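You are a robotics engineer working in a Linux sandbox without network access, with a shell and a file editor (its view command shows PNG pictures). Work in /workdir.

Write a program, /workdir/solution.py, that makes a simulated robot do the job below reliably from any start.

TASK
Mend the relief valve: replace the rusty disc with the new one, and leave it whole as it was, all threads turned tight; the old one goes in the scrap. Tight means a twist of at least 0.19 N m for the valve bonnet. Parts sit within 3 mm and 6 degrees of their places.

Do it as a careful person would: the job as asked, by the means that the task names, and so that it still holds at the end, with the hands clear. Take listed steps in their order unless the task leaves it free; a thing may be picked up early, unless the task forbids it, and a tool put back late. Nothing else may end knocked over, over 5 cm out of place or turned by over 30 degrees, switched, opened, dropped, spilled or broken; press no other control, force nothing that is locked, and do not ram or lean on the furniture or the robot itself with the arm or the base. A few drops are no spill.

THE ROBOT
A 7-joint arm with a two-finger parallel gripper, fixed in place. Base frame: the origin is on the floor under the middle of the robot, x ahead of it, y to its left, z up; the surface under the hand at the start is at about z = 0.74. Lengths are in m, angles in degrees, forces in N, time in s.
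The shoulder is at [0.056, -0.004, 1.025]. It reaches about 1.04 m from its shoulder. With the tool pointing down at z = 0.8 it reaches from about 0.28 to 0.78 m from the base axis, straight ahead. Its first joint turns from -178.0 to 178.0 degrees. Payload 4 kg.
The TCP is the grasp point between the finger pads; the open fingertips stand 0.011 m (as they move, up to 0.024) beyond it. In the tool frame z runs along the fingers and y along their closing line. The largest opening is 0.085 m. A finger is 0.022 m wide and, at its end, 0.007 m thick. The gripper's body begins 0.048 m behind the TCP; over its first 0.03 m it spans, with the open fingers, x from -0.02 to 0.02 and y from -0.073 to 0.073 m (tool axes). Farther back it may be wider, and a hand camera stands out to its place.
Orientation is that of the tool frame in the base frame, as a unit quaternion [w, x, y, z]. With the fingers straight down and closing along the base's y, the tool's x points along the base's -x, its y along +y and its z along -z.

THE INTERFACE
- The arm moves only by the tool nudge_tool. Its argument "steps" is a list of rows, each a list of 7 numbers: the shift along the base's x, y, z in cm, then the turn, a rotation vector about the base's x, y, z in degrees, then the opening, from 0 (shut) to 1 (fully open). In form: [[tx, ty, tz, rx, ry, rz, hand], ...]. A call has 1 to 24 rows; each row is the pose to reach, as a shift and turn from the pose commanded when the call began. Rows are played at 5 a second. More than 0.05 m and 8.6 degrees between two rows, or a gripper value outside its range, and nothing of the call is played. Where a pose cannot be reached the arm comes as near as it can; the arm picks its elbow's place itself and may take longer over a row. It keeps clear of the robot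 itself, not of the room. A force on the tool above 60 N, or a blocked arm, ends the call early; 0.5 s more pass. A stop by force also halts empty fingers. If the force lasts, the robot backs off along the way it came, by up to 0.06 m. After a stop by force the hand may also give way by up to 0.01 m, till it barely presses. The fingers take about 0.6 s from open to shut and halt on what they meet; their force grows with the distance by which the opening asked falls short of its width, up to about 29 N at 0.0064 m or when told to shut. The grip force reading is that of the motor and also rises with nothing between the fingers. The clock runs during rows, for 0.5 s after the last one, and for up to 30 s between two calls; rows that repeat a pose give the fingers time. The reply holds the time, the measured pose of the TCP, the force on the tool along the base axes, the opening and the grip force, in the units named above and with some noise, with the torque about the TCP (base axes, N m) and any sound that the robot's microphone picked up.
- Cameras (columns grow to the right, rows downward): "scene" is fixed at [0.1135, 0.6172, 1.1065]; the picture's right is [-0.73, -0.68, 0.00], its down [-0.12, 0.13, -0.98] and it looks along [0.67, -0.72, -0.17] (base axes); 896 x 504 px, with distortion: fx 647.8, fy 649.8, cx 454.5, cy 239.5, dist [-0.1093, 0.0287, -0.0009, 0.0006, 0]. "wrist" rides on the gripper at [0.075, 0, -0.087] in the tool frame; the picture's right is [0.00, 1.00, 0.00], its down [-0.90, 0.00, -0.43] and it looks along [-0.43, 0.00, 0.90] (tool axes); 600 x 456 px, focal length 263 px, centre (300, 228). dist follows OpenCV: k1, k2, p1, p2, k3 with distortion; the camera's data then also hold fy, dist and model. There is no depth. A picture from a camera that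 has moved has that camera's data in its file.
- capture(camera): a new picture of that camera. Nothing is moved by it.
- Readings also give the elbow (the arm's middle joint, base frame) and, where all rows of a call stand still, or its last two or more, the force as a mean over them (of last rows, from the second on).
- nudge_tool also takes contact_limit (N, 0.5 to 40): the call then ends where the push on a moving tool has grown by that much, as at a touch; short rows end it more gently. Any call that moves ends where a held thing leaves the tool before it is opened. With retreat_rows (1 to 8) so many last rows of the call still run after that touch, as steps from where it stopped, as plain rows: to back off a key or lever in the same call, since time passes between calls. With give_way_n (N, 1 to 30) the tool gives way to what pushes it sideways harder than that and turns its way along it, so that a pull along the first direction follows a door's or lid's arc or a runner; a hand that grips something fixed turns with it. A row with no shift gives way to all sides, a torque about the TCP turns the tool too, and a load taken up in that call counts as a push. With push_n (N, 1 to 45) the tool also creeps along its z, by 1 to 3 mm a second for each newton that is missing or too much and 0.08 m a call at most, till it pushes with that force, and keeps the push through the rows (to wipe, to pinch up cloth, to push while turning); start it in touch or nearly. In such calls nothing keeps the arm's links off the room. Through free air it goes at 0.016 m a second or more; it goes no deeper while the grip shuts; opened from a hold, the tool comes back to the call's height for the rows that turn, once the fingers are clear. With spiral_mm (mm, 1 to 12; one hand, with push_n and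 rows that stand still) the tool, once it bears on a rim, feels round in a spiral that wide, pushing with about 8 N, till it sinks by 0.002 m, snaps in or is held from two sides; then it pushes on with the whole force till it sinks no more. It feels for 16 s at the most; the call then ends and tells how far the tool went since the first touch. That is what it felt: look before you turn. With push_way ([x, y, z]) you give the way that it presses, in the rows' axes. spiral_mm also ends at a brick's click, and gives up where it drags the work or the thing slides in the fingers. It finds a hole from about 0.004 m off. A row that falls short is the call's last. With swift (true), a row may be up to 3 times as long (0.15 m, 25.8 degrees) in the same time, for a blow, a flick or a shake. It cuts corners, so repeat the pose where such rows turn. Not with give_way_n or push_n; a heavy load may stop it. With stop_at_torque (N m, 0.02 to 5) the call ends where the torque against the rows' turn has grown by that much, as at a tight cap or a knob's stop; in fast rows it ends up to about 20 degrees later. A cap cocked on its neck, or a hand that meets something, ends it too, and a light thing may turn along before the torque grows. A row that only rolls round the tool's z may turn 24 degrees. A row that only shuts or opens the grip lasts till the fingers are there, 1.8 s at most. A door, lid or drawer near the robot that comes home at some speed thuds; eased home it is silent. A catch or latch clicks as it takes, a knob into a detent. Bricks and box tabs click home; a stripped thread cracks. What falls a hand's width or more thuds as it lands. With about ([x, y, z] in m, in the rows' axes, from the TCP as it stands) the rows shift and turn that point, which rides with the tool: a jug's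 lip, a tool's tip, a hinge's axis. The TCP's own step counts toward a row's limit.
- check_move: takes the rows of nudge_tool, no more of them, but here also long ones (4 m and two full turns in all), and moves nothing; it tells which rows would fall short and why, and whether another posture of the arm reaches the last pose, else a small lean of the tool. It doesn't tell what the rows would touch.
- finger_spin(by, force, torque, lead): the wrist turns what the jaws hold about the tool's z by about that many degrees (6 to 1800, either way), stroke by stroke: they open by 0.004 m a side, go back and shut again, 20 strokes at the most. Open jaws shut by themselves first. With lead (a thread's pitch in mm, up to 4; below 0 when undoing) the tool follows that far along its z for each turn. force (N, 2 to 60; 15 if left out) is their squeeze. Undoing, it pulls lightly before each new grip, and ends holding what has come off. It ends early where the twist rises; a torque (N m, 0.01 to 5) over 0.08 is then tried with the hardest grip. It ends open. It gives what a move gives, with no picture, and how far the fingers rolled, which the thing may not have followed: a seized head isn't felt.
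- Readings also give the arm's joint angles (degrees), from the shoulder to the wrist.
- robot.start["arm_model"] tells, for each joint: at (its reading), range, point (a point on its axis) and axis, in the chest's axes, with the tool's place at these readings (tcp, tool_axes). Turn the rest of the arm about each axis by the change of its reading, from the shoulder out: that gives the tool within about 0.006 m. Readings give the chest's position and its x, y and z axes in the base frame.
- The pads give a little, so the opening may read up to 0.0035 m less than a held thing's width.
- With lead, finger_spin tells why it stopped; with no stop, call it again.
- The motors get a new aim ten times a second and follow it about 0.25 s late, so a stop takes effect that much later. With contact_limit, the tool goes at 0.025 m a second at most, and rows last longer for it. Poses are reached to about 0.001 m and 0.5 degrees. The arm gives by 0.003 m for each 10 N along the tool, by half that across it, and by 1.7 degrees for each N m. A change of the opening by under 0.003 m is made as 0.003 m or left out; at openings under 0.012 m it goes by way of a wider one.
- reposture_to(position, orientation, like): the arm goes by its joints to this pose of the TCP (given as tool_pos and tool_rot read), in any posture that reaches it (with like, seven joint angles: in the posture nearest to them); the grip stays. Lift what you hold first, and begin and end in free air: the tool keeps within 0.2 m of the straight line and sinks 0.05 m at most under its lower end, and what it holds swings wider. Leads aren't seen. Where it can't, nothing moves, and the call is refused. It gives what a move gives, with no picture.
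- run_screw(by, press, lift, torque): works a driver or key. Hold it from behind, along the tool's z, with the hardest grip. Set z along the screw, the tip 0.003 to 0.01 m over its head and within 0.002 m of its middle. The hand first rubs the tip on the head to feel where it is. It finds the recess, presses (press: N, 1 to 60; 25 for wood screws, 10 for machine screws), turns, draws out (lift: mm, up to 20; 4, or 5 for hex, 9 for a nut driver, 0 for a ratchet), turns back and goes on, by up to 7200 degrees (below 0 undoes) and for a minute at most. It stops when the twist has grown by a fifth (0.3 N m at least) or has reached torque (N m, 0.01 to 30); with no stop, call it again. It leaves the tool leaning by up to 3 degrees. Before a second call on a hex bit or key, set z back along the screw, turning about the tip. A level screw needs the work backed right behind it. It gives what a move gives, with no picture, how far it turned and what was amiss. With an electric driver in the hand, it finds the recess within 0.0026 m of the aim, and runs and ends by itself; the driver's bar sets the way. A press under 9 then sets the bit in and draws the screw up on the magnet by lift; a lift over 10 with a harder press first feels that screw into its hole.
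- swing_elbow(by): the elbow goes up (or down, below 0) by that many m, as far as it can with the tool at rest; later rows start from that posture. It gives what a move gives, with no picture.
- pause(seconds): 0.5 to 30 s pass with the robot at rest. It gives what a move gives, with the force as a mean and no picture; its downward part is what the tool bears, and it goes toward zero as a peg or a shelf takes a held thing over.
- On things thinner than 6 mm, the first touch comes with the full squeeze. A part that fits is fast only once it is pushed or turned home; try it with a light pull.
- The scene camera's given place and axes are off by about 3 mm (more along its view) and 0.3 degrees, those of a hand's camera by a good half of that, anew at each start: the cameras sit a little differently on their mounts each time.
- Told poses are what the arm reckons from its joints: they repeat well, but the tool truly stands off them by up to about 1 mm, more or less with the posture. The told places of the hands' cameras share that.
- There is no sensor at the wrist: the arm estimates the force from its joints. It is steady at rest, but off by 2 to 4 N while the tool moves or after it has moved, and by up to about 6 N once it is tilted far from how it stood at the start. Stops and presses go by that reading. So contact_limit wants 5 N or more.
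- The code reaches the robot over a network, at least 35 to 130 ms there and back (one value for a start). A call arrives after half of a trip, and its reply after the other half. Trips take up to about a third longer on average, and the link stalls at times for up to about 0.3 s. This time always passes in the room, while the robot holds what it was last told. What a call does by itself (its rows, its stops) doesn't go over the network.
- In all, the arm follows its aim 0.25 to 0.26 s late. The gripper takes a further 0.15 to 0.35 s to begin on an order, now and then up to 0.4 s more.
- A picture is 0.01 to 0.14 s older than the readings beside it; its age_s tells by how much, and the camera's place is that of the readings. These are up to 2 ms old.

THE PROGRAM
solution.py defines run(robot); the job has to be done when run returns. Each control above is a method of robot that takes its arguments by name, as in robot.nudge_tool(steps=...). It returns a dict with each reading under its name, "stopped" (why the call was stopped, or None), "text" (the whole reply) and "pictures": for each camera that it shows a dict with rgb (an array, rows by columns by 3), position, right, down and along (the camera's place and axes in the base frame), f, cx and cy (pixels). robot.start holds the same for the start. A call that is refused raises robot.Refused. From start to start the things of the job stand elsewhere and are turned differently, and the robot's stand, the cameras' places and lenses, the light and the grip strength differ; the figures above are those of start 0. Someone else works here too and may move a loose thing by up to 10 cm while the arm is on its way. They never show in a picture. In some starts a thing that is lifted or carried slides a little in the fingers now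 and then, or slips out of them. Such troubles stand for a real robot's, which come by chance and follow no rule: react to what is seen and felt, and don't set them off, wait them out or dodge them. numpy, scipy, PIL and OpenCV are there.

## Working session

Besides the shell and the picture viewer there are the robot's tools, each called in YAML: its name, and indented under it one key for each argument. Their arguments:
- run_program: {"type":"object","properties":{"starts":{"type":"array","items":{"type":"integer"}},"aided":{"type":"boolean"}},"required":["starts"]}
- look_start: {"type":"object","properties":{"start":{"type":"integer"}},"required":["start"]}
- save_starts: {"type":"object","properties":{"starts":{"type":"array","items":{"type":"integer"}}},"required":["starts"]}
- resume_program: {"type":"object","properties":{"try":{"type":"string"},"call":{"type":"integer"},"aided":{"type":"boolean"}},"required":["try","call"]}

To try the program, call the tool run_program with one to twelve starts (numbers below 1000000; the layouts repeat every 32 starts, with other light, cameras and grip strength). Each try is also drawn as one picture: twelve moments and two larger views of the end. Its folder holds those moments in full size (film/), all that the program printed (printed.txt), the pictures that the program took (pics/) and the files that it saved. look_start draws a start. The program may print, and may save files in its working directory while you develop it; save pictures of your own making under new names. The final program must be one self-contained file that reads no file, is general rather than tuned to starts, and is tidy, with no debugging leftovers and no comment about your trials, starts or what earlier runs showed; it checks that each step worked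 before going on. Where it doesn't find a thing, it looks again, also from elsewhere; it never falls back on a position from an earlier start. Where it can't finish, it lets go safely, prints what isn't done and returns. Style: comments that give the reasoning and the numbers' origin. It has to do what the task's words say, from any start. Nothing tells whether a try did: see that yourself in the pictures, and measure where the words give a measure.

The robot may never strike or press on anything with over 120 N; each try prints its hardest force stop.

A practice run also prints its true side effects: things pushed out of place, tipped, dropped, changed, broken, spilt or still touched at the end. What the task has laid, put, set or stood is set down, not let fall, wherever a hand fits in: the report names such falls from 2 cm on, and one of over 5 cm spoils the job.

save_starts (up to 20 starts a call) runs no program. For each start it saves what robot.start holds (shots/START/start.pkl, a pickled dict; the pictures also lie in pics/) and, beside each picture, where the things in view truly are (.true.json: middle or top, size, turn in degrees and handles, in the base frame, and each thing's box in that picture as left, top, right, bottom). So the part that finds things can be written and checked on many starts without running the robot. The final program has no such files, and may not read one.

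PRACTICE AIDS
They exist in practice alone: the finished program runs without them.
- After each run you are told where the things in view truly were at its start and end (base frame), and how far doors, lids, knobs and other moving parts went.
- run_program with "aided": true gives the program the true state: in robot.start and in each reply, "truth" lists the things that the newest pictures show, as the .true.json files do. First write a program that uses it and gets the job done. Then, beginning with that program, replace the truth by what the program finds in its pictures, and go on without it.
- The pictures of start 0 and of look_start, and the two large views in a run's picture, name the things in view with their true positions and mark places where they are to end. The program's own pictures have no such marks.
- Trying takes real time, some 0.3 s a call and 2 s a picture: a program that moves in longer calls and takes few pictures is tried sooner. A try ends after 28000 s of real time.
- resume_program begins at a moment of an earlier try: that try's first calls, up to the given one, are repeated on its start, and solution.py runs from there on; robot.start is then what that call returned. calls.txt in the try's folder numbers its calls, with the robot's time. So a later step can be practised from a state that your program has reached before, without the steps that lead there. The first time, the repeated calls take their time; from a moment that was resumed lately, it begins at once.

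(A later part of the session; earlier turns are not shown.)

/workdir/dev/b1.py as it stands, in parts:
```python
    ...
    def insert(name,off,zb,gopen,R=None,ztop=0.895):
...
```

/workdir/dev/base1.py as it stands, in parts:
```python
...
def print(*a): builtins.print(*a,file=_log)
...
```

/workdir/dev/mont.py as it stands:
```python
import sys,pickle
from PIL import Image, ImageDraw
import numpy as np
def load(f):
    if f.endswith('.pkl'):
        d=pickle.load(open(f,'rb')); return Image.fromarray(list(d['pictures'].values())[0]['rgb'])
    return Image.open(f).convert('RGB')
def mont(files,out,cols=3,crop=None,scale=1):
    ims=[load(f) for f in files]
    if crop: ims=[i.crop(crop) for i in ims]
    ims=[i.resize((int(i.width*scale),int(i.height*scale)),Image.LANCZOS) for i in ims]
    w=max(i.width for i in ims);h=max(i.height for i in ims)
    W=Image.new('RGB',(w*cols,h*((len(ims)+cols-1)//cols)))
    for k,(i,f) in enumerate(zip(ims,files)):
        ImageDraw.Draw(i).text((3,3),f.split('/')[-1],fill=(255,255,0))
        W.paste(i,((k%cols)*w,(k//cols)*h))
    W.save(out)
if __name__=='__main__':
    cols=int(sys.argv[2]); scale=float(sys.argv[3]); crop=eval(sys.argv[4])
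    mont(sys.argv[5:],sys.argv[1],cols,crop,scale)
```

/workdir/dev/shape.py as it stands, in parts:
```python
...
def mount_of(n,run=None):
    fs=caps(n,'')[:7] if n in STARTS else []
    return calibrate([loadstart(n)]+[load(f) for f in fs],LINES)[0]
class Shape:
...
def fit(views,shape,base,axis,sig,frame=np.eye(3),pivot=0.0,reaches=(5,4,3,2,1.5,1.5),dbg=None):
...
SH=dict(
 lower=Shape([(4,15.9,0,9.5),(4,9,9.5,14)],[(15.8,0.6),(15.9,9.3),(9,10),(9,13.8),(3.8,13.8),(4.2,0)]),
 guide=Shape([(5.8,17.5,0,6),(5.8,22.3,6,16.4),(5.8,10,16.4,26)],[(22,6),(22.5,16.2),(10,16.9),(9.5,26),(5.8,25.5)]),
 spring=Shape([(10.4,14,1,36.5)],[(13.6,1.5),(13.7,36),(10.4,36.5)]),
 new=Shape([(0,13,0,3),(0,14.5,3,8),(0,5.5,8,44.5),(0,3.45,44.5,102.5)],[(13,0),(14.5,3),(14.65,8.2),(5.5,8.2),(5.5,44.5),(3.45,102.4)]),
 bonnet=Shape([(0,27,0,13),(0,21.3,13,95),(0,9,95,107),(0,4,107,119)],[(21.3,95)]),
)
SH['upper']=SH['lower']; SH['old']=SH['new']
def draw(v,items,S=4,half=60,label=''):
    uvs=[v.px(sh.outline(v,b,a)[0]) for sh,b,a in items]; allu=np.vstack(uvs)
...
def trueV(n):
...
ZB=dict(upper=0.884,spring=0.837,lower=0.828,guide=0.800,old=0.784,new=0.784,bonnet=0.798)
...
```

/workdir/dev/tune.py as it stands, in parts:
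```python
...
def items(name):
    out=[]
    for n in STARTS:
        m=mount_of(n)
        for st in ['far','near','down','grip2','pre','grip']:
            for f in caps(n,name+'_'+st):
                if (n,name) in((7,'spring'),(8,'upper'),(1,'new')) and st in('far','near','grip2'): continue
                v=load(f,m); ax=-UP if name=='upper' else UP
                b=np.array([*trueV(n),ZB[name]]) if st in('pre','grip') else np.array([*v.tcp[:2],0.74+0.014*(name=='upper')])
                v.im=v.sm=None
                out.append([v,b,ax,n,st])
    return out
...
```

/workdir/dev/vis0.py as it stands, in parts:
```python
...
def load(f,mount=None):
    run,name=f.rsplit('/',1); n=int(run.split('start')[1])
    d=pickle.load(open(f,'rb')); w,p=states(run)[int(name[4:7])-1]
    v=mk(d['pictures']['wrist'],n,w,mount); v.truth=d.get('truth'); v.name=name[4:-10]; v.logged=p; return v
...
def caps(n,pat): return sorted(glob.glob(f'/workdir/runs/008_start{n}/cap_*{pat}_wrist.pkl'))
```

View /tmp/a.png

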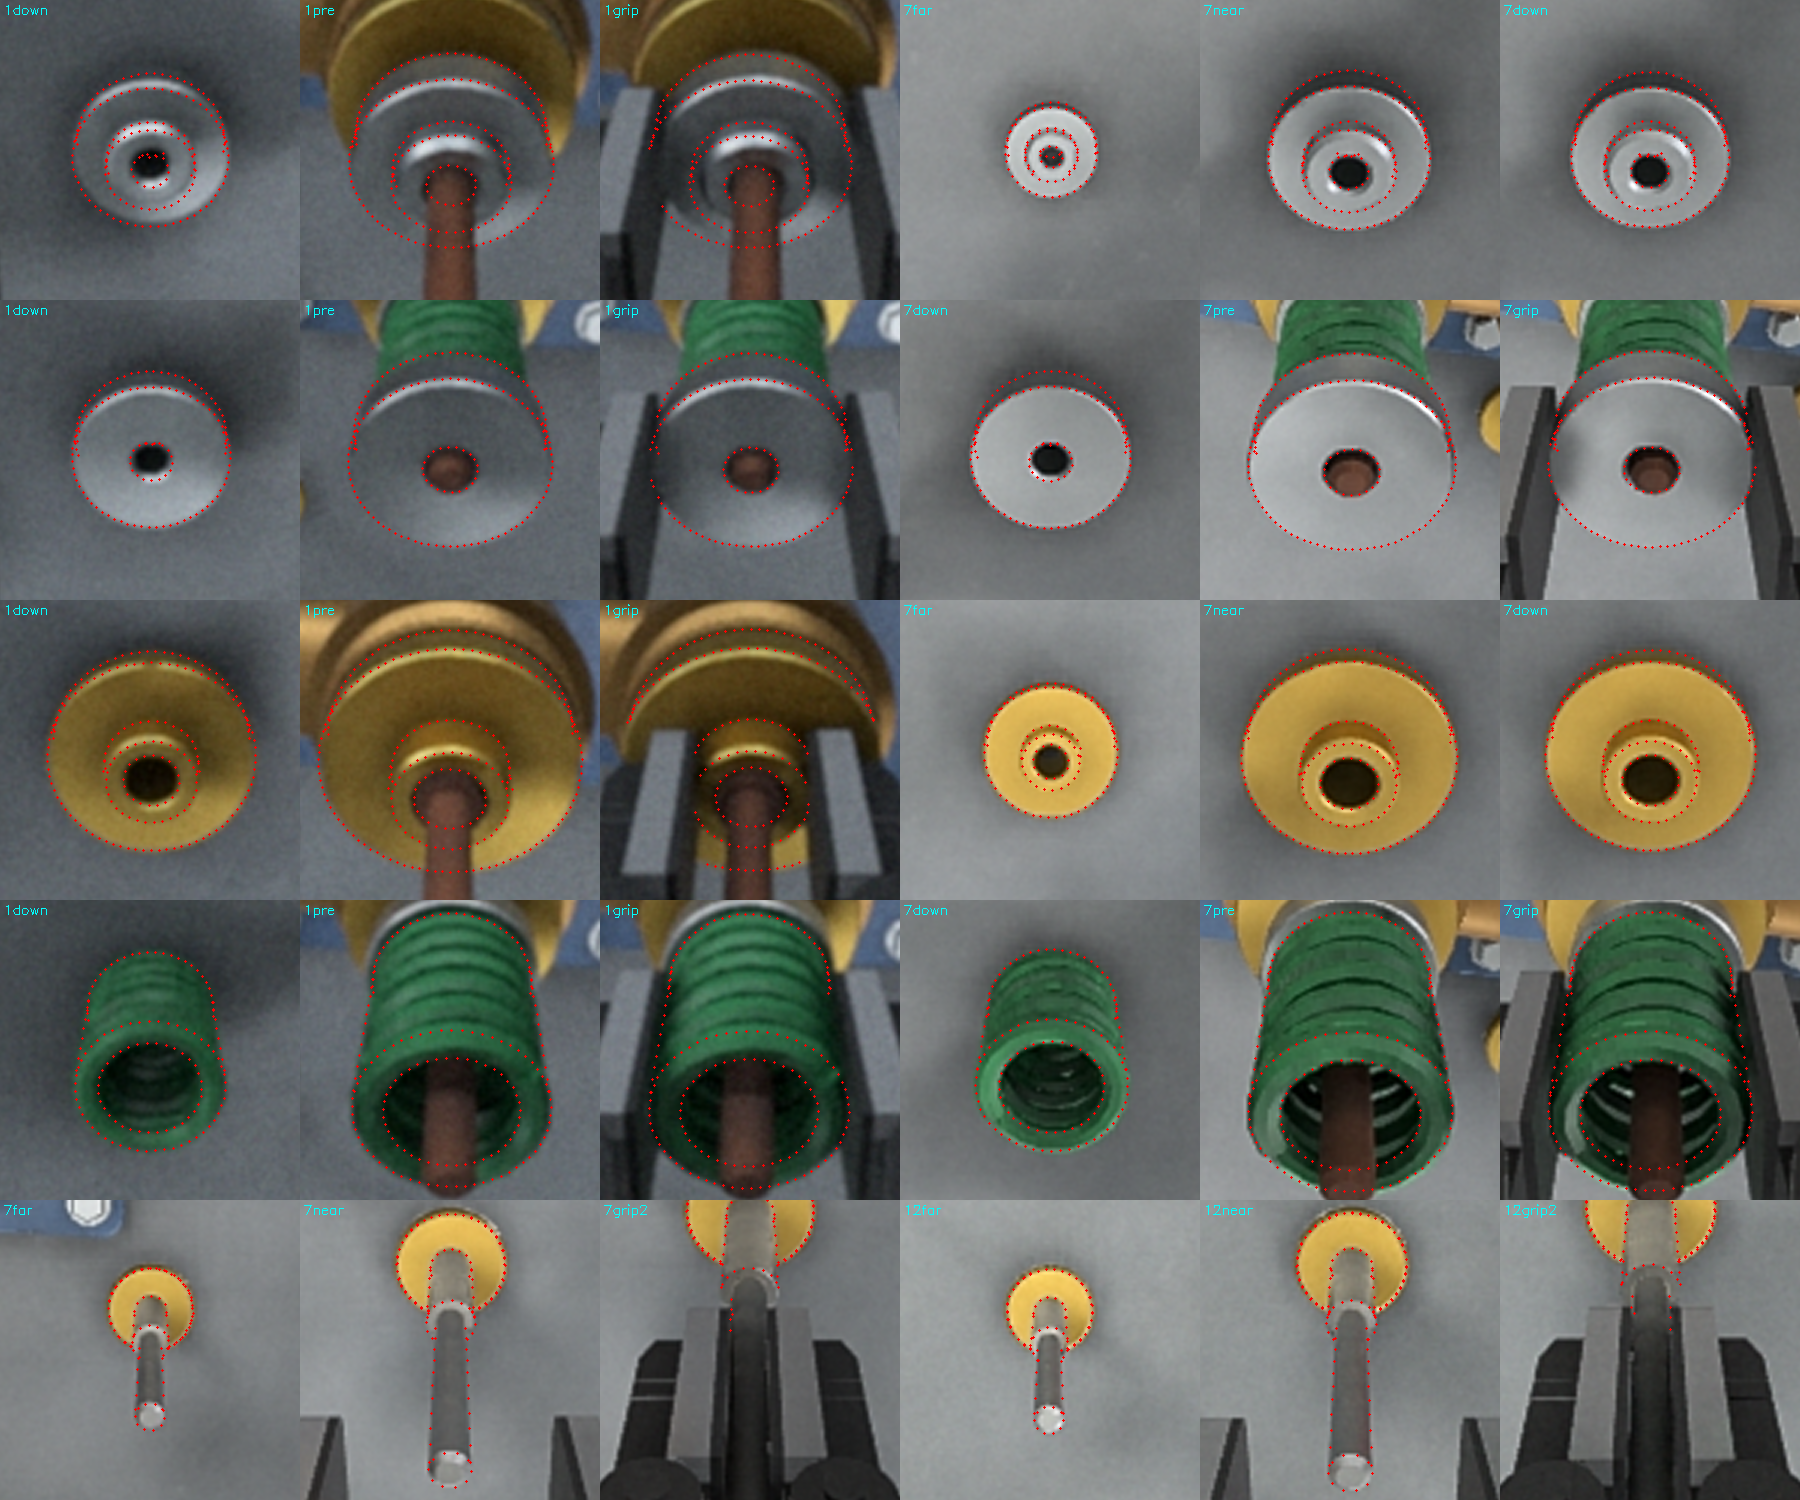

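```bash
cd /workdir; python3 - <<'E'
s=open('dev/shape.py').read()
i=s.index(" lower=Shape("); j=s.index(" bonnet=Shape")
s=s[:i]+""" lower=Shape([(4,15.8,0,9.5),(4,9,9.5,14)],[(16,0.7),(16,9.1),(9.1,10),(9,13.7),(3.8,13.7),(4.2,0)]),
 guide=Shape([(5.8,17.5,0,7),(5.8,22.3,7,16.4),(5.8,10,16.4,26)],[(22.2,7.5),(22.6,16.2),(10.1,17.1),(9.4,26),(5.8,25.3)]),
 spring=Shape([(10,14.1,1,36.5)],[(14.2,2.5),(14,36.6),(9.8,36.7)]),
 new=Shape([(0,13,0,3),(0,14.6,3,8),(0,5.5,8,44.5),(0,3.45,44.5,102.5)],[(14.7,7.5),(5.6,8.3),(5.6,44.2),(3.5,102.2)]),
"""+s[j:]
open('dev/shape.py','w').write(s)
E
cat > /tmp/t.py <<'E'
import sys; sys.path.insert(0,'/workdir/dev')
from shape import *
np.set_printoptions(precision=1)
for n in STARTS:
    m=mount_of(n); print('start',n)
    for name in ['upper','spring','lower','guide','old','new']:
        out=[]
        for seq in (['grip','lift','carried','low'],['grip2','lift2','above','enter']):
            fs=[f for st in seq for f in caps(n,name+'_'+st)]
            if not fs: continue
            ax=-UP if name=='upper' else UP; sh=SH[name]; b=None; o=[]
            for f in fs:
                v=load(f,m)
                if b is None:
                    w=np.array([*v.tcp[:2],ZB[name] if seq[0]=='grip' else 0.74+0.014*(name=='upper')])
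                    w,a,q,c=fit([v],sh,w,ax,[3,3,.3,.01,.01,.01]); b=v.tool.T@(w-v.tcp); al=v.tool.T@a; b0=b; al0=al
                best=None
                for dz in (0,.002,.005,.008,.012,.016):
                    r=fit([v],sh,v.tcp+v.tool@(b+[0,0,dz]),v.tool@al,[3,1,6,1,5,1],v.tool,pivot=0.09 if name in('old','new') else 0.01,reaches=(4,3,2,1.5))
                    if best is None or r[2]>best[2]+0.02: best=r
                b=v.tool.T@(best[0]-v.tcp); al=v.tool.T@best[1]; d=(b-b0)*1e3
                o.append('%4.1f,%4.1f,%2.0f'%(d[0],d[2],(al-al0)[0]*57.3)+('*' if abs(d[2])>1.5 else ' ')+('?' if best[2]<0.4 else ' '))
            out.append('|'.join(o[1:]))
        print('  ',name.ljust(6),'  //  '.join(out))
E
time python3 /tmp/t.py
```

```text
start 0
   upper  -0.5, 0.9,-1  |-0.9, 1.4,-2  |-0.9, 1.4,-2  
   spring -0.0, 0.2,-0  |-0.2, 0.4,-0  |-0.1, 0.4,-0  
   lower  -1.1, 1.1, 1  |-1.1, 1.2, 1  |-1.1, 1.1, 1  
   guide   0.3,-0.6,-0  | 0.4,-0.7,-0  | 0.2,-0.5, 0    //   0.1,-0.3, 0  | 0.2,-0.4,-0  | 0.2,-0.3,-0  
   old     0.5,-0.5, 0  | 1.2,-2.2, 1* | 1.3,-2.7, 1* 
   new    -0.1,-0.0, 0  | 0.1,-0.9, 0  | 0.4,-1.5, 1* 
start 1
   upper  -0.8, 1.5,-3  |-1.3, 2.2,-3* |-0.9, 1.6,-3* 
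   spring -0.8, 0.6, 0  |-0.8, 0.6, 0  | 0.3,-0.3,-0  
   lower  -1.5, 2.1, 2* |-1.6, 2.1, 2* |-1.2, 1.7, 2* 
   guide  -0.2,-0.1, 0  |-0.6, 0.6, 0  | 0.3,-0.5,-0  
   old    -0.3, 0.8, 0  |-0.4, 1.9,-0* |-0.3, 1.1, 0  
   new    
start 2
   upper  -0.4, 0.9,-2  |-0.7, 1.3,-3  |-0.6, 1.1,-2    //  -0.3, 0.6,-2  |-0.1, 0.2,-2  |-0.1, 0.3,-2  
   spring  0.1,-0.5, 0  | 0.1,-0.6, 0  | 0.3,-0.8, 0    //   0.4,-0.5,-0  | 0.3,-0.4, 0  | 0.3,-0.4,-0  
   lower  -1.1, 1.2, 2  |-1.2, 1.2, 2  |-1.1, 1.3, 1    //  -1.2, 1.3, 1  |-1.1, 1.3, 2  |-1.2, 1.3, 2  
   guide   0.1,-0.3, 0  | 0.1,-0.1,-0  | 0.1,-0.2,-0    //   0.1,-0.3,-0  | 0.1,-0.3, 0  | 0.2,-0.4, 0  
   old    -0.4, 0.1, 0  |-0.3, 0.3, 0  |-0.3, 0.2, 0  
   new     0.2,-0.4, 0  | 0.3,-0.8, 0  | 0.9,-2.2, 1* 
start 4
   upper  -0.7, 1.1,-1  |-0.9, 1.4,-1  |-0.9, 1.4,-2    //  -0.7, 1.1,-1  |-0.6, 1.0,-1  |-0.9, 1.4,-2  
   spring  0.1, 0.0,-0  |-0.1, 0.2,-0  |-0.0, 0.2,-0    //  -0.0, 0.2,-0  | 0.0, 0.1,-0  | 0.0, 0.1,-0  
   lower  -1.0, 1.1, 1  |-0.9, 1.0, 1  |-1.0, 1.2, 1    //  -1.0, 1.2, 1  |-1.0, 1.2, 1  |-1.1, 1.3, 1  
   guide   0.4,-0.4,-1  | 0.5,-0.4,-1  | 0.3,-0.3,-0    //   0.3,-0.5,-0  | 0.3,-0.4,-0  | 0.4,-0.5,-0  
   old     1.1,-2.1, 1* | 1.5,-2.6, 1* | 1.3,-2.8, 1* 
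   new     0.1,-0.7, 0  |-0.1,-0.5, 0  | 0.0,-0.8, 0  
start 5
   upper  -0.6, 0.9,-1  |-0.7, 1.0,-2  |-0.8, 1.2,-2  
   spring  0.1, 0.0,-0  |-0.0, 0.1,-0  | 0.1, 0.1,-0  
   lower  -1.1, 1.2, 1  |-1.1, 1.2, 1  |-1.1, 1.2, 1  
   guide   0.4,-0.6,-0  | 0.3,-0.5,-0  | 0.2,-0.5, 0    //  
   old     1.2,-2.1, 1* | 1.8,-3.2, 1* | 1.6,-3.4, 1* 
   new     0.1,-0.7, 0  | 0.3,-1.1, 1  | 0.7,-2.1, 1* 
start 6
   upper  -0.6, 0.9,-2  |-0.8, 1.4,-2  |-1.0, 1.5,-2*   //  -0.7, 1.1,-2  |-0.5, 0.9,-2  |-0.8, 1.4,-2  
   spring  0.1, 0.2,-0  |-0.1, 0.3,-0  | 0.0, 0.3,-0    //   0.0, 0.3,-1  | 0.1, 0.3,-1  | 0.0, 0.3,-1  
   lower  -0.9, 0.9, 1  |-1.0, 1.2, 1  |-1.0, 1.1, 1    //  -1.2, 1.4, 2  |-1.1, 1.2, 1  |-1.1, 1.3, 2  
   guide   0.3,-0.3,-0  | 0.3,-0.3,-0  | 0.2,-0.2,-0    //   0.1,-0.2, 0  | 0.2,-0.3,-0  | 0.2,-0.3,-0  
   old     1.3,-2.6, 1* | 1.7,-3.0, 1* | 1.3,-2.5, 1* 
   new    -0.1, 0.2, 0  | 0.2,-1.0, 1  | 0.7,-2.0, 1* 
start 7
   upper  -0.5, 0.7,-1  |-0.8, 1.1,-2  |-0.7, 1.0,-2  
   spring  0.2, 0.1,-0  | 0.1, 0.1,-0  | 0.2, 0.1,-0    //  
   lower  -1.1, 1.2, 1  |-1.1, 1.2, 1  |-1.0, 1.1, 1    //  -1.3, 1.4, 2  |-1.3, 1.5, 1  |-1.3, 1.5, 1* 
   guide   0.5,-0.6,-0  | 0.3,-0.3,-0  | 0.3,-0.4,-0    //   0.0,-0.1, 0  | 0.3,-0.4,-0  | 0.3,-0.4,-0  
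   old     0.6,-0.4, 0  | 1.5,-2.2, 1* | 1.6,-2.9, 1* 
   new     1.4,18.3,-2* | 3.9,27.0,-2*?| 4.7,29.4,-3*?
start 8
   upper  -0.9, 1.3,-2  |-1.1, 1.6,-2* |-1.2, 1.7,-2*   //  
   spring -0.6, 0.9,-0  |-0.6, 0.8,-0  |-0.5, 0.8,-0    //  -0.5, 0.7,-0  |-0.6, 0.8,-0  |-0.6, 0.8,-0  
   lower  -1.4, 1.5, 2* |-1.5, 1.7, 2* |-1.4, 1.6, 2*   //  -1.3, 1.4, 1  |-1.4, 1.6, 1* |-1.5, 1.7, 1* 
   guide  -0.0, 0.0, 0  |-0.0, 0.0,-0  |-0.0,-0.1, 0    //  -0.1, 0.1, 0  |-0.0, 0.2, 0  | 0.1,-0.0,-0  
   old     2.4,-2.7,-0* | 2.4,-3.2, 0* | 1.9,-2.6, 0* 
   new     0.1,-0.6, 1  | 0.1,-0.8, 1  | 0.7,-1.9, 1* 
start 9
   upper  -0.3, 0.4,-2  |-0.6, 0.9,-2  |-0.6, 0.9,-2  
   spring  0.1,-0.1,-0  |-0.0, 0.0,-0  | 0.1, 0.1,-0  
   lower  -1.0, 0.9, 2  |-1.0, 1.1, 1  |-0.9, 0.8, 1  
   guide   0.4,-0.9, 0  
   old    
   new    
start 10
   upper  -0.4, 0.6,-1  |-0.7, 1.0,-2  |-1.0, 1.2,-2    //  -0.6, 1.1,-2  |-0.3, 0.8,-1  |-0.5, 1.0,-2  
   spring  0.0, 0.2,-0  | 0.0, 0.2,-0  | 0.1, 0.2,-0    //  -0.1, 0.3,-0  |-0.2, 0.3,-0  |-0.1, 0.3,-0  
   lower  -0.9, 0.9, 1  |-1.0, 1.0, 1  |-1.1, 1.0, 2    //  -0.8, 0.8, 1  |-0.9, 0.9, 1  |-0.8, 0.8, 1  
   guide   0.4,-0.4,-0  | 0.4,-0.6,-0  | 0.4,-0.7, 0    //   0.2,-0.5, 0  | 0.3,-0.3,-0  | 0.3,-0.2,-0  
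   old     0.7,-0.4, 0  | 1.4,-2.0, 1* | 1.4,-2.4, 1* 
   new    -0.0,-0.2, 0  | 0.3,-1.2, 1  | 0.8,-2.4, 1* 
start 12
   upper  -0.5, 0.8,-2  |-0.6, 0.8,-2  |-0.7, 0.9,-2  
   spring -0.0, 0.1,-0  |-0.2, 0.3,-0  |-0.1, 0.3,-0  
   lower  -1.1, 1.1, 2  |-1.1, 1.2, 2  |-1.2, 1.2, 2  
   guide   0.5,-0.7,-0  | 0.5,-0.6,-0  | 0.3,-0.4,-0    //   0.1,-0.2,-0  
   old     0.4,-0.7, 0  | 1.0,-2.2, 1* | 1.4,-2.8, 1* 
   new     0.4,-1.3, 1  | 0.4,-1.3, 1  | 0.7,-2.0, 1* 
start 19
   upper  -0.3, 0.4,-2  |-0.5, 0.8,-2  |-0.4, 0.5,-2    //  -0.4, 0.8,-2  |-0.4, 0.8,-2  |-0.6, 1.1,-3  
   spring -0.1,-0.0, 0  |-0.2,-0.0, 0  |-0.1,-0.0, 0    //  -0.3, 0.0, 0  |-0.3, 0.0, 0  |-0.3, 0.0, 0  
   lower  -1.0, 0.8, 2  |-1.2, 1.1, 2  |-1.2, 1.1, 2    //  -1.0, 1.0, 2  |-1.1, 1.2, 2  |-1.1, 1.1, 2  
   guide   0.5,-0.7,-0  | 0.5,-0.8,-0  | 0.4,-0.9, 0    //   0.2,-0.6, 0  | 0.3,-0.5,-0  | 0.3,-0.6, 0  
   old     1.5,-2.0, 1* | 2.5,-3.5, 1* | 2.0,-3.8, 2* 
   new    -0.2, 0.4, 0  |-0.2,-0.1, 0  | 0.0,-0.4, 0  
real	0m36.269s
user	0m34.666s
sys	0m1.708s
```

```bash
cd /workdir; ls runs/005_start3 | tr '\n' ' '; python3 dev/mont.py /tmp/a.png 5 1.8 "(200,90,400,420)" runs/008_start4/cap_00[58]*.pkl runs/008_start4/cap_01[1-5]*.pkl runs/008_start4/cap_08[89]*.pkl runs/008_start4/cap_047*.pkl runs/008_start1/cap_00[58]*.pkl runs/008_start1/cap_01[25]*.pkl runs/008_start1/cap_047*.pkl
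```

```text
calls.txt cap_bonnet_down_wrist.pkl cap_guide_down_wrist.pkl cap_guide_gone_side_wrist.pkl cap_guide_gone_wrist.pkl cap_guide_grip_wrist.pkl cap_guide_lift_wrist.pkl cap_guide_pre_wrist.pkl cap_lower_down_wrist.pkl cap_lower_gone_side_wrist.pkl cap_lower_gone_wrist.pkl cap_lower_grip_wrist.pkl cap_lower_lift_wrist.pkl cap_lower_pre_wrist.pkl cap_spring_down_wrist.pkl cap_spring_gone_side_wrist.pkl cap_spring_gone_wrist.pkl cap_spring_grip_wrist.pkl cap_spring_lift_wrist.pkl cap_spring_pre_wrist.pkl cap_stack_side_wrist.pkl cap_stack_top_wrist.pkl cap_upper_down_wrist.pkl cap_upper_gone_side_wrist.pkl cap_upper_gone_wrist.pkl cap_upper_grip_wrist.pkl cap_upper_lift_wrist.pkl cap_upper_pre_wrist.pkl film film.png pics printed.txt solution.py 
```

View /tmp/a.png

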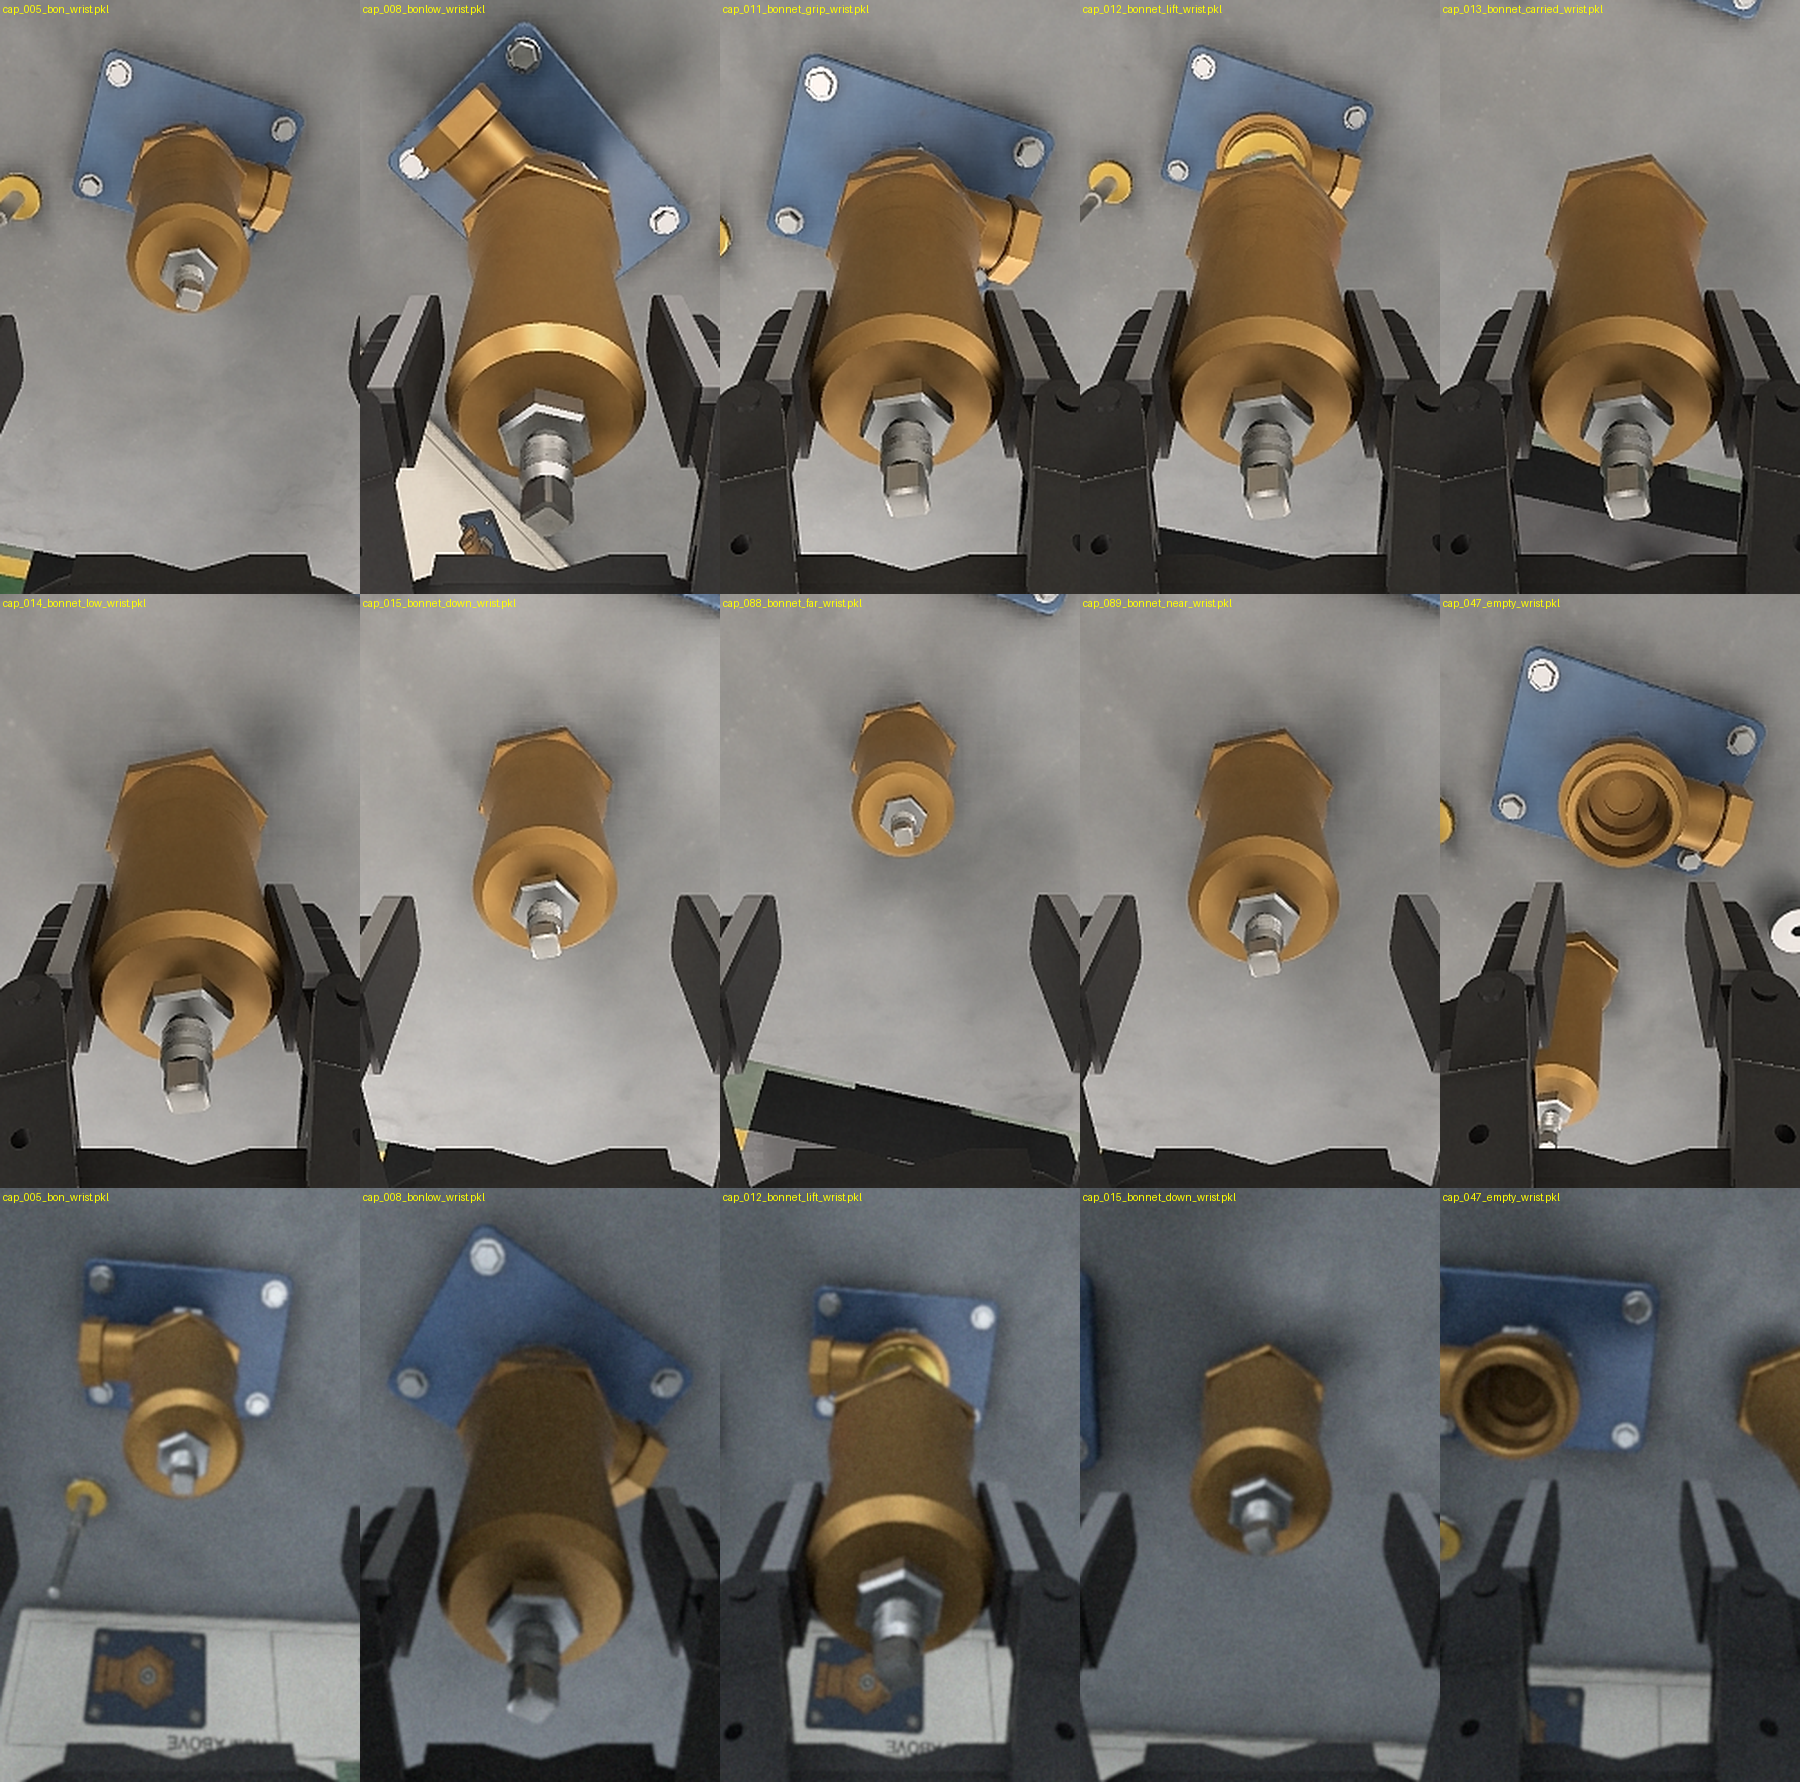

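```bash
cd /workdir; cat > /tmp/t.py <<'E'
import sys; sys.path.insert(0,'/workdir/dev')
from shape import *
# back-project hand-picked points to get first numbers
m=mount_of(4); V=trueV(4)
def rz(v,x,y,col,row,xy):
    uv=np.array([200+(x-360*col)/1.8,90+(y-594*row)/1.8])-0.2; d=v.ray(uv); return uv,d
v=load(caps(4,'bonlow')[0],m)
def circle(v,ya,yb,row,xy,z0):
    # near and far points of a circle in the middle column
    out=[]
    for y in (ya,yb):
        d=v.ray(np.array([v.px(np.array([*xy,0.85]))[0],90+(y-594*row)/1.8-0.2])); h=v.tool[:,0]; out.append((d@h/d[2],(v.eye[:2]-xy)@h[:2]))
    (k1,e),(k2,_)=out; dz=-2*e/(k1+k2); return round((e+k1*dz)*1e3,1),round((v.eye[2]+dz-z0)*1e3,1)
v=load(caps(4,'bonnet_near')[0],m); print(circle(v,835,962,1,v.tcp[:2],0.74),circle(v,851,961,1,v.tcp[:2],0.74))
v=load(caps(4,'empty')[0],m); print(circle(v,771,853,1,V,0.74),circle(v,760,866,1,V,0.74),circle(v,742,860,1,V,0.74))
E
python3 /tmp/t.py; python3 dev/mont.py /tmp/a.png 3 1.5 "(130,60,470,400)" runs/005_start3/cap_{guide_gone_side,lower_gone_side,stack_side}_wrist.pkl
```

```text
(np.float64(21.5), np.float64(92.3)) (np.float64(18.3), np.float64(95.6))
(np.float64(18.4), np.float64(64.5)) (np.float64(23.5), np.float64(66.8)) (np.float64(27.4), np.float64(53.8))
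```

View /tmp/a.png

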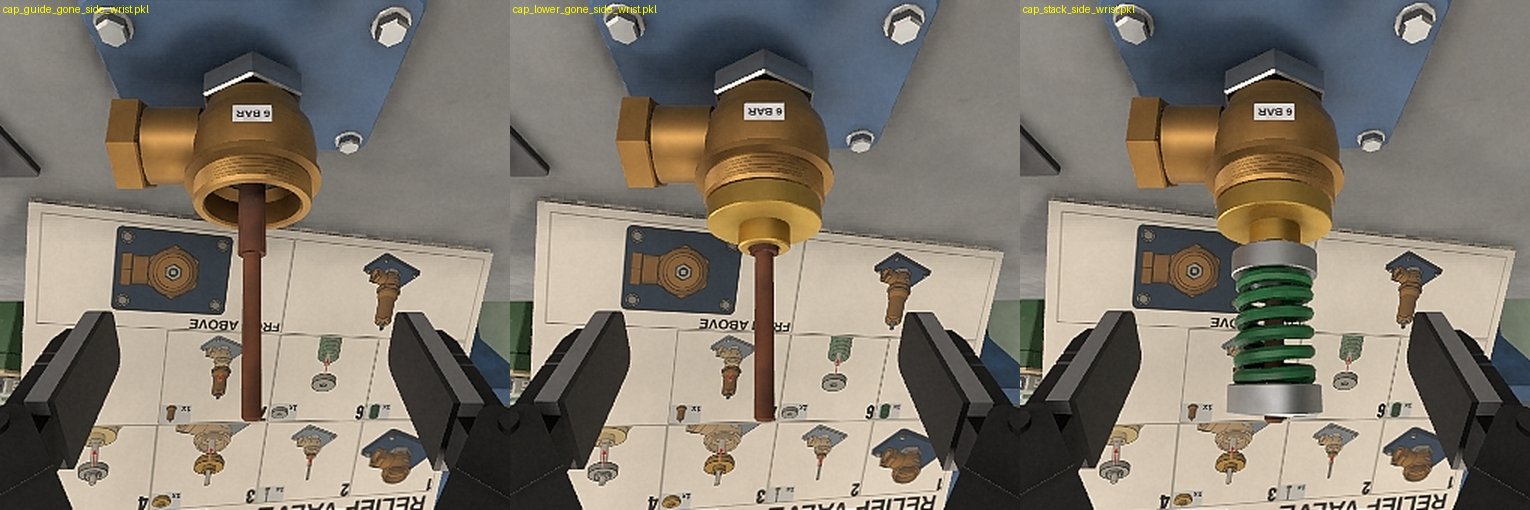

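```bash
cd /workdir; python3 - <<'E'
s=open('dev/shape.py').read()
i=s.index(" bonnet=Shape"); j=s.index(")\nSH['upper']")
s=s[:i]+""" bonnet=Shape([(0,27,0,13),(0,25.5,13,20),(0,21.5,20,92),(0,18.3,92,95.6),(0,9,95.6,102),(0,4,102,119)],[(21.5,92),(18.3,95.6),(26,14),(28.5,0)]),
 body=Shape([(18,26.5,40,56),(18,23.3,56,66.5)],[(18.2,66),(23.3,66),(27,55)]),
"""+s[j:]
open('dev/shape.py','w').write(s)
s=open('dev/tune.py').read()
s=s.replace("""        for st in ['far',""","""        if name=='body':
            for f in caps(n,'empty')+caps(n,'new_seated')+caps(n,'new_in')+caps(n,'old_pre')+caps(n,'new_enter'):
                v=load(f,m); v.im=v.sm=None; out.append([v,np.array([*trueV(n),0.74]),UP,n,v.name])
            continue
        if name=='bonnet':
            for f in caps(n,'bon')+caps(n,'bonlow')+caps(n,'bonnet_down')+caps(n,'bonnet_near')+caps(n,'bonnet_far'):
                v=load(f,m); v.im=v.sm=None; out.append([v,np.array([*v.tcp[:2],0.74]) if 'bonnet' in v.name else np.array([*trueV(n),0.7985]),UP,n,v.name])
            continue
        for st in ['far',""").replace("half=50","half=75").replace("S=3","S=2")
s+='''
    for n in STARTS: print(n,[tuple(np.round((b[:2]-trueV(n))*1e3,1).tolist()) for v,b,ax,k,st in it if k==n and np.linalg.norm(b[:2]-trueV(n))<0.02])
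'''
open('dev/tune.py','w').write(s)
E
python3 dev/tune.py bonnet body; python3 -c "
import cv2,numpy as np
cv2.imwrite('/tmp/a.png',np.vstack([cv2.imread('/tmp/%s.png'%n)[:600] for n in ('bonnet','body')]))"
```

```text
   0 [21.53 92.37] w 0.79 4149
   1 [18.07 96.77] w 0.62 3465
   2 [27.36 14.96] w 0.52 3428
   3 [28.54 -0.5 ] w 0.42 3178
   100 [ 0.   27.04  0.   13.  ] w 0.45 194
   101 [ 0.   26.41 13.   20.  ] w 0.15 52
   102 [ 0.   21.48 20.   92.  ] w 0.66 1542
   103 [ 0.   17.95 92.   95.6 ] w 0.71 24
   104 [  0.     9.12  95.6  102.  ] w 0.49 154
   105 [  0.     3.96 102.   119.  ] w 0.28 524
bonnet [0.45 0.53 0.59 0.65]
0 [(-0.4, 0.1), (0.2, 0.5), (0.2, 0.3), (0.4, 0.5)]
1 [(0.3, -0.8), (1.1, -0.8), (2.0, -0.7), (0.9, -0.5)]
2 [(-0.2, -0.1), (0.2, 0.0), (0.3, -0.4), (0.3, 0.2)]
4 [(-0.0, -0.2), (-0.1, -0.0), (0.0, -0.2), (-0.1, 0.2)]
5 [(-0.2, -0.3), (0.3, -0.1), (0.2, -0.4), (0.4, -0.1)]
6 [(0.6, -0.3), (0.9, -0.2), (0.8, -0.3), (0.9, -0.3)]
7 [(-0.0, -0.7), (0.4, -0.4), (0.8, -0.9), (0.6, -0.2)]
8 [(0.0, -0.5), (1.0, 0.2), (0.6, -0.3), (0.7, -0.2)]
9 [(0.1, 0.5), (1.2, 0.8), (0.9, -0.1), (1.0, 0.6)]
10 [(-0.2, -0.4), (0.9, -0.3), (0.6, -0.8), (0.8, 0.0)]
12 [(-0.1, -0.2), (0.4, 0.3), (0.3, -0.5), (0.5, 0.5)]
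19 [(-0.9, 0.1), (0.1, 0.8), (-0.2, -0.5), (0.1, 0.4)]
   0 [19.62 66.74] w 0.56 2614
   1 [23.32 67.81] w 0.69 3079
   2 [28.09 57.19] w 0.66 3598
   100 [18.   27.77 40.   56.  ] w 0.64 184
   101 [18.   23.11 56.   66.5 ] w 0.76 112
body [0.4  0.55 0.67 0.72]
0 [(-0.3, 0.8), (-0.3, 0.3), (-0.0, 0.0), (-0.1, 0.3), (-0.3, 0.2)]
1 [(0.9, -1.4), (0.0, -0.7)]
2 [(-0.0, -0.1), (0.5, -0.2), (-0.1, 0.3), (0.2, -0.1), (-0.0, 0.0)]
4 [(-0.1, 0.1), (-0.3, -0.3), (0.0, -0.1), (-0.2, -0.3), (-0.2, -0.1)]
5 [(0.1, 0.1), (-0.2, -0.5), (-0.0, -0.3), (-0.1, -0.5), (-0.1, -0.4)]
6 [(0.8, -0.3), (0.8, -0.3), (0.8, -0.4), (0.9, -0.4), (0.8, -0.2)]
7 [(-0.2, 0.3), (0.1, -0.5), (0.1, -0.3), (-0.1, -0.5), (0.2, -0.2)]
8 [(-0.2, -0.9), (-0.1, -0.9), (0.0, -0.6), (-0.2, -0.5), (0.3, -0.7)]
9 []
10 [(0.1, 0.4), (-0.1, -0.4), (0.2, -0.4), (0.1, -0.4), (-0.1, -0.5)]
12 [(-0.0, -0.1), (-0.0, -0.1), (-0.3, -0.3), (0.1, 0.0), (0.3, -0.2)]
19 [(-1.3, 0.6), (-0.9, -0.2), (-0.7, 0.2), (-1.0, 0.0), (-0.7, 0.2)]
```

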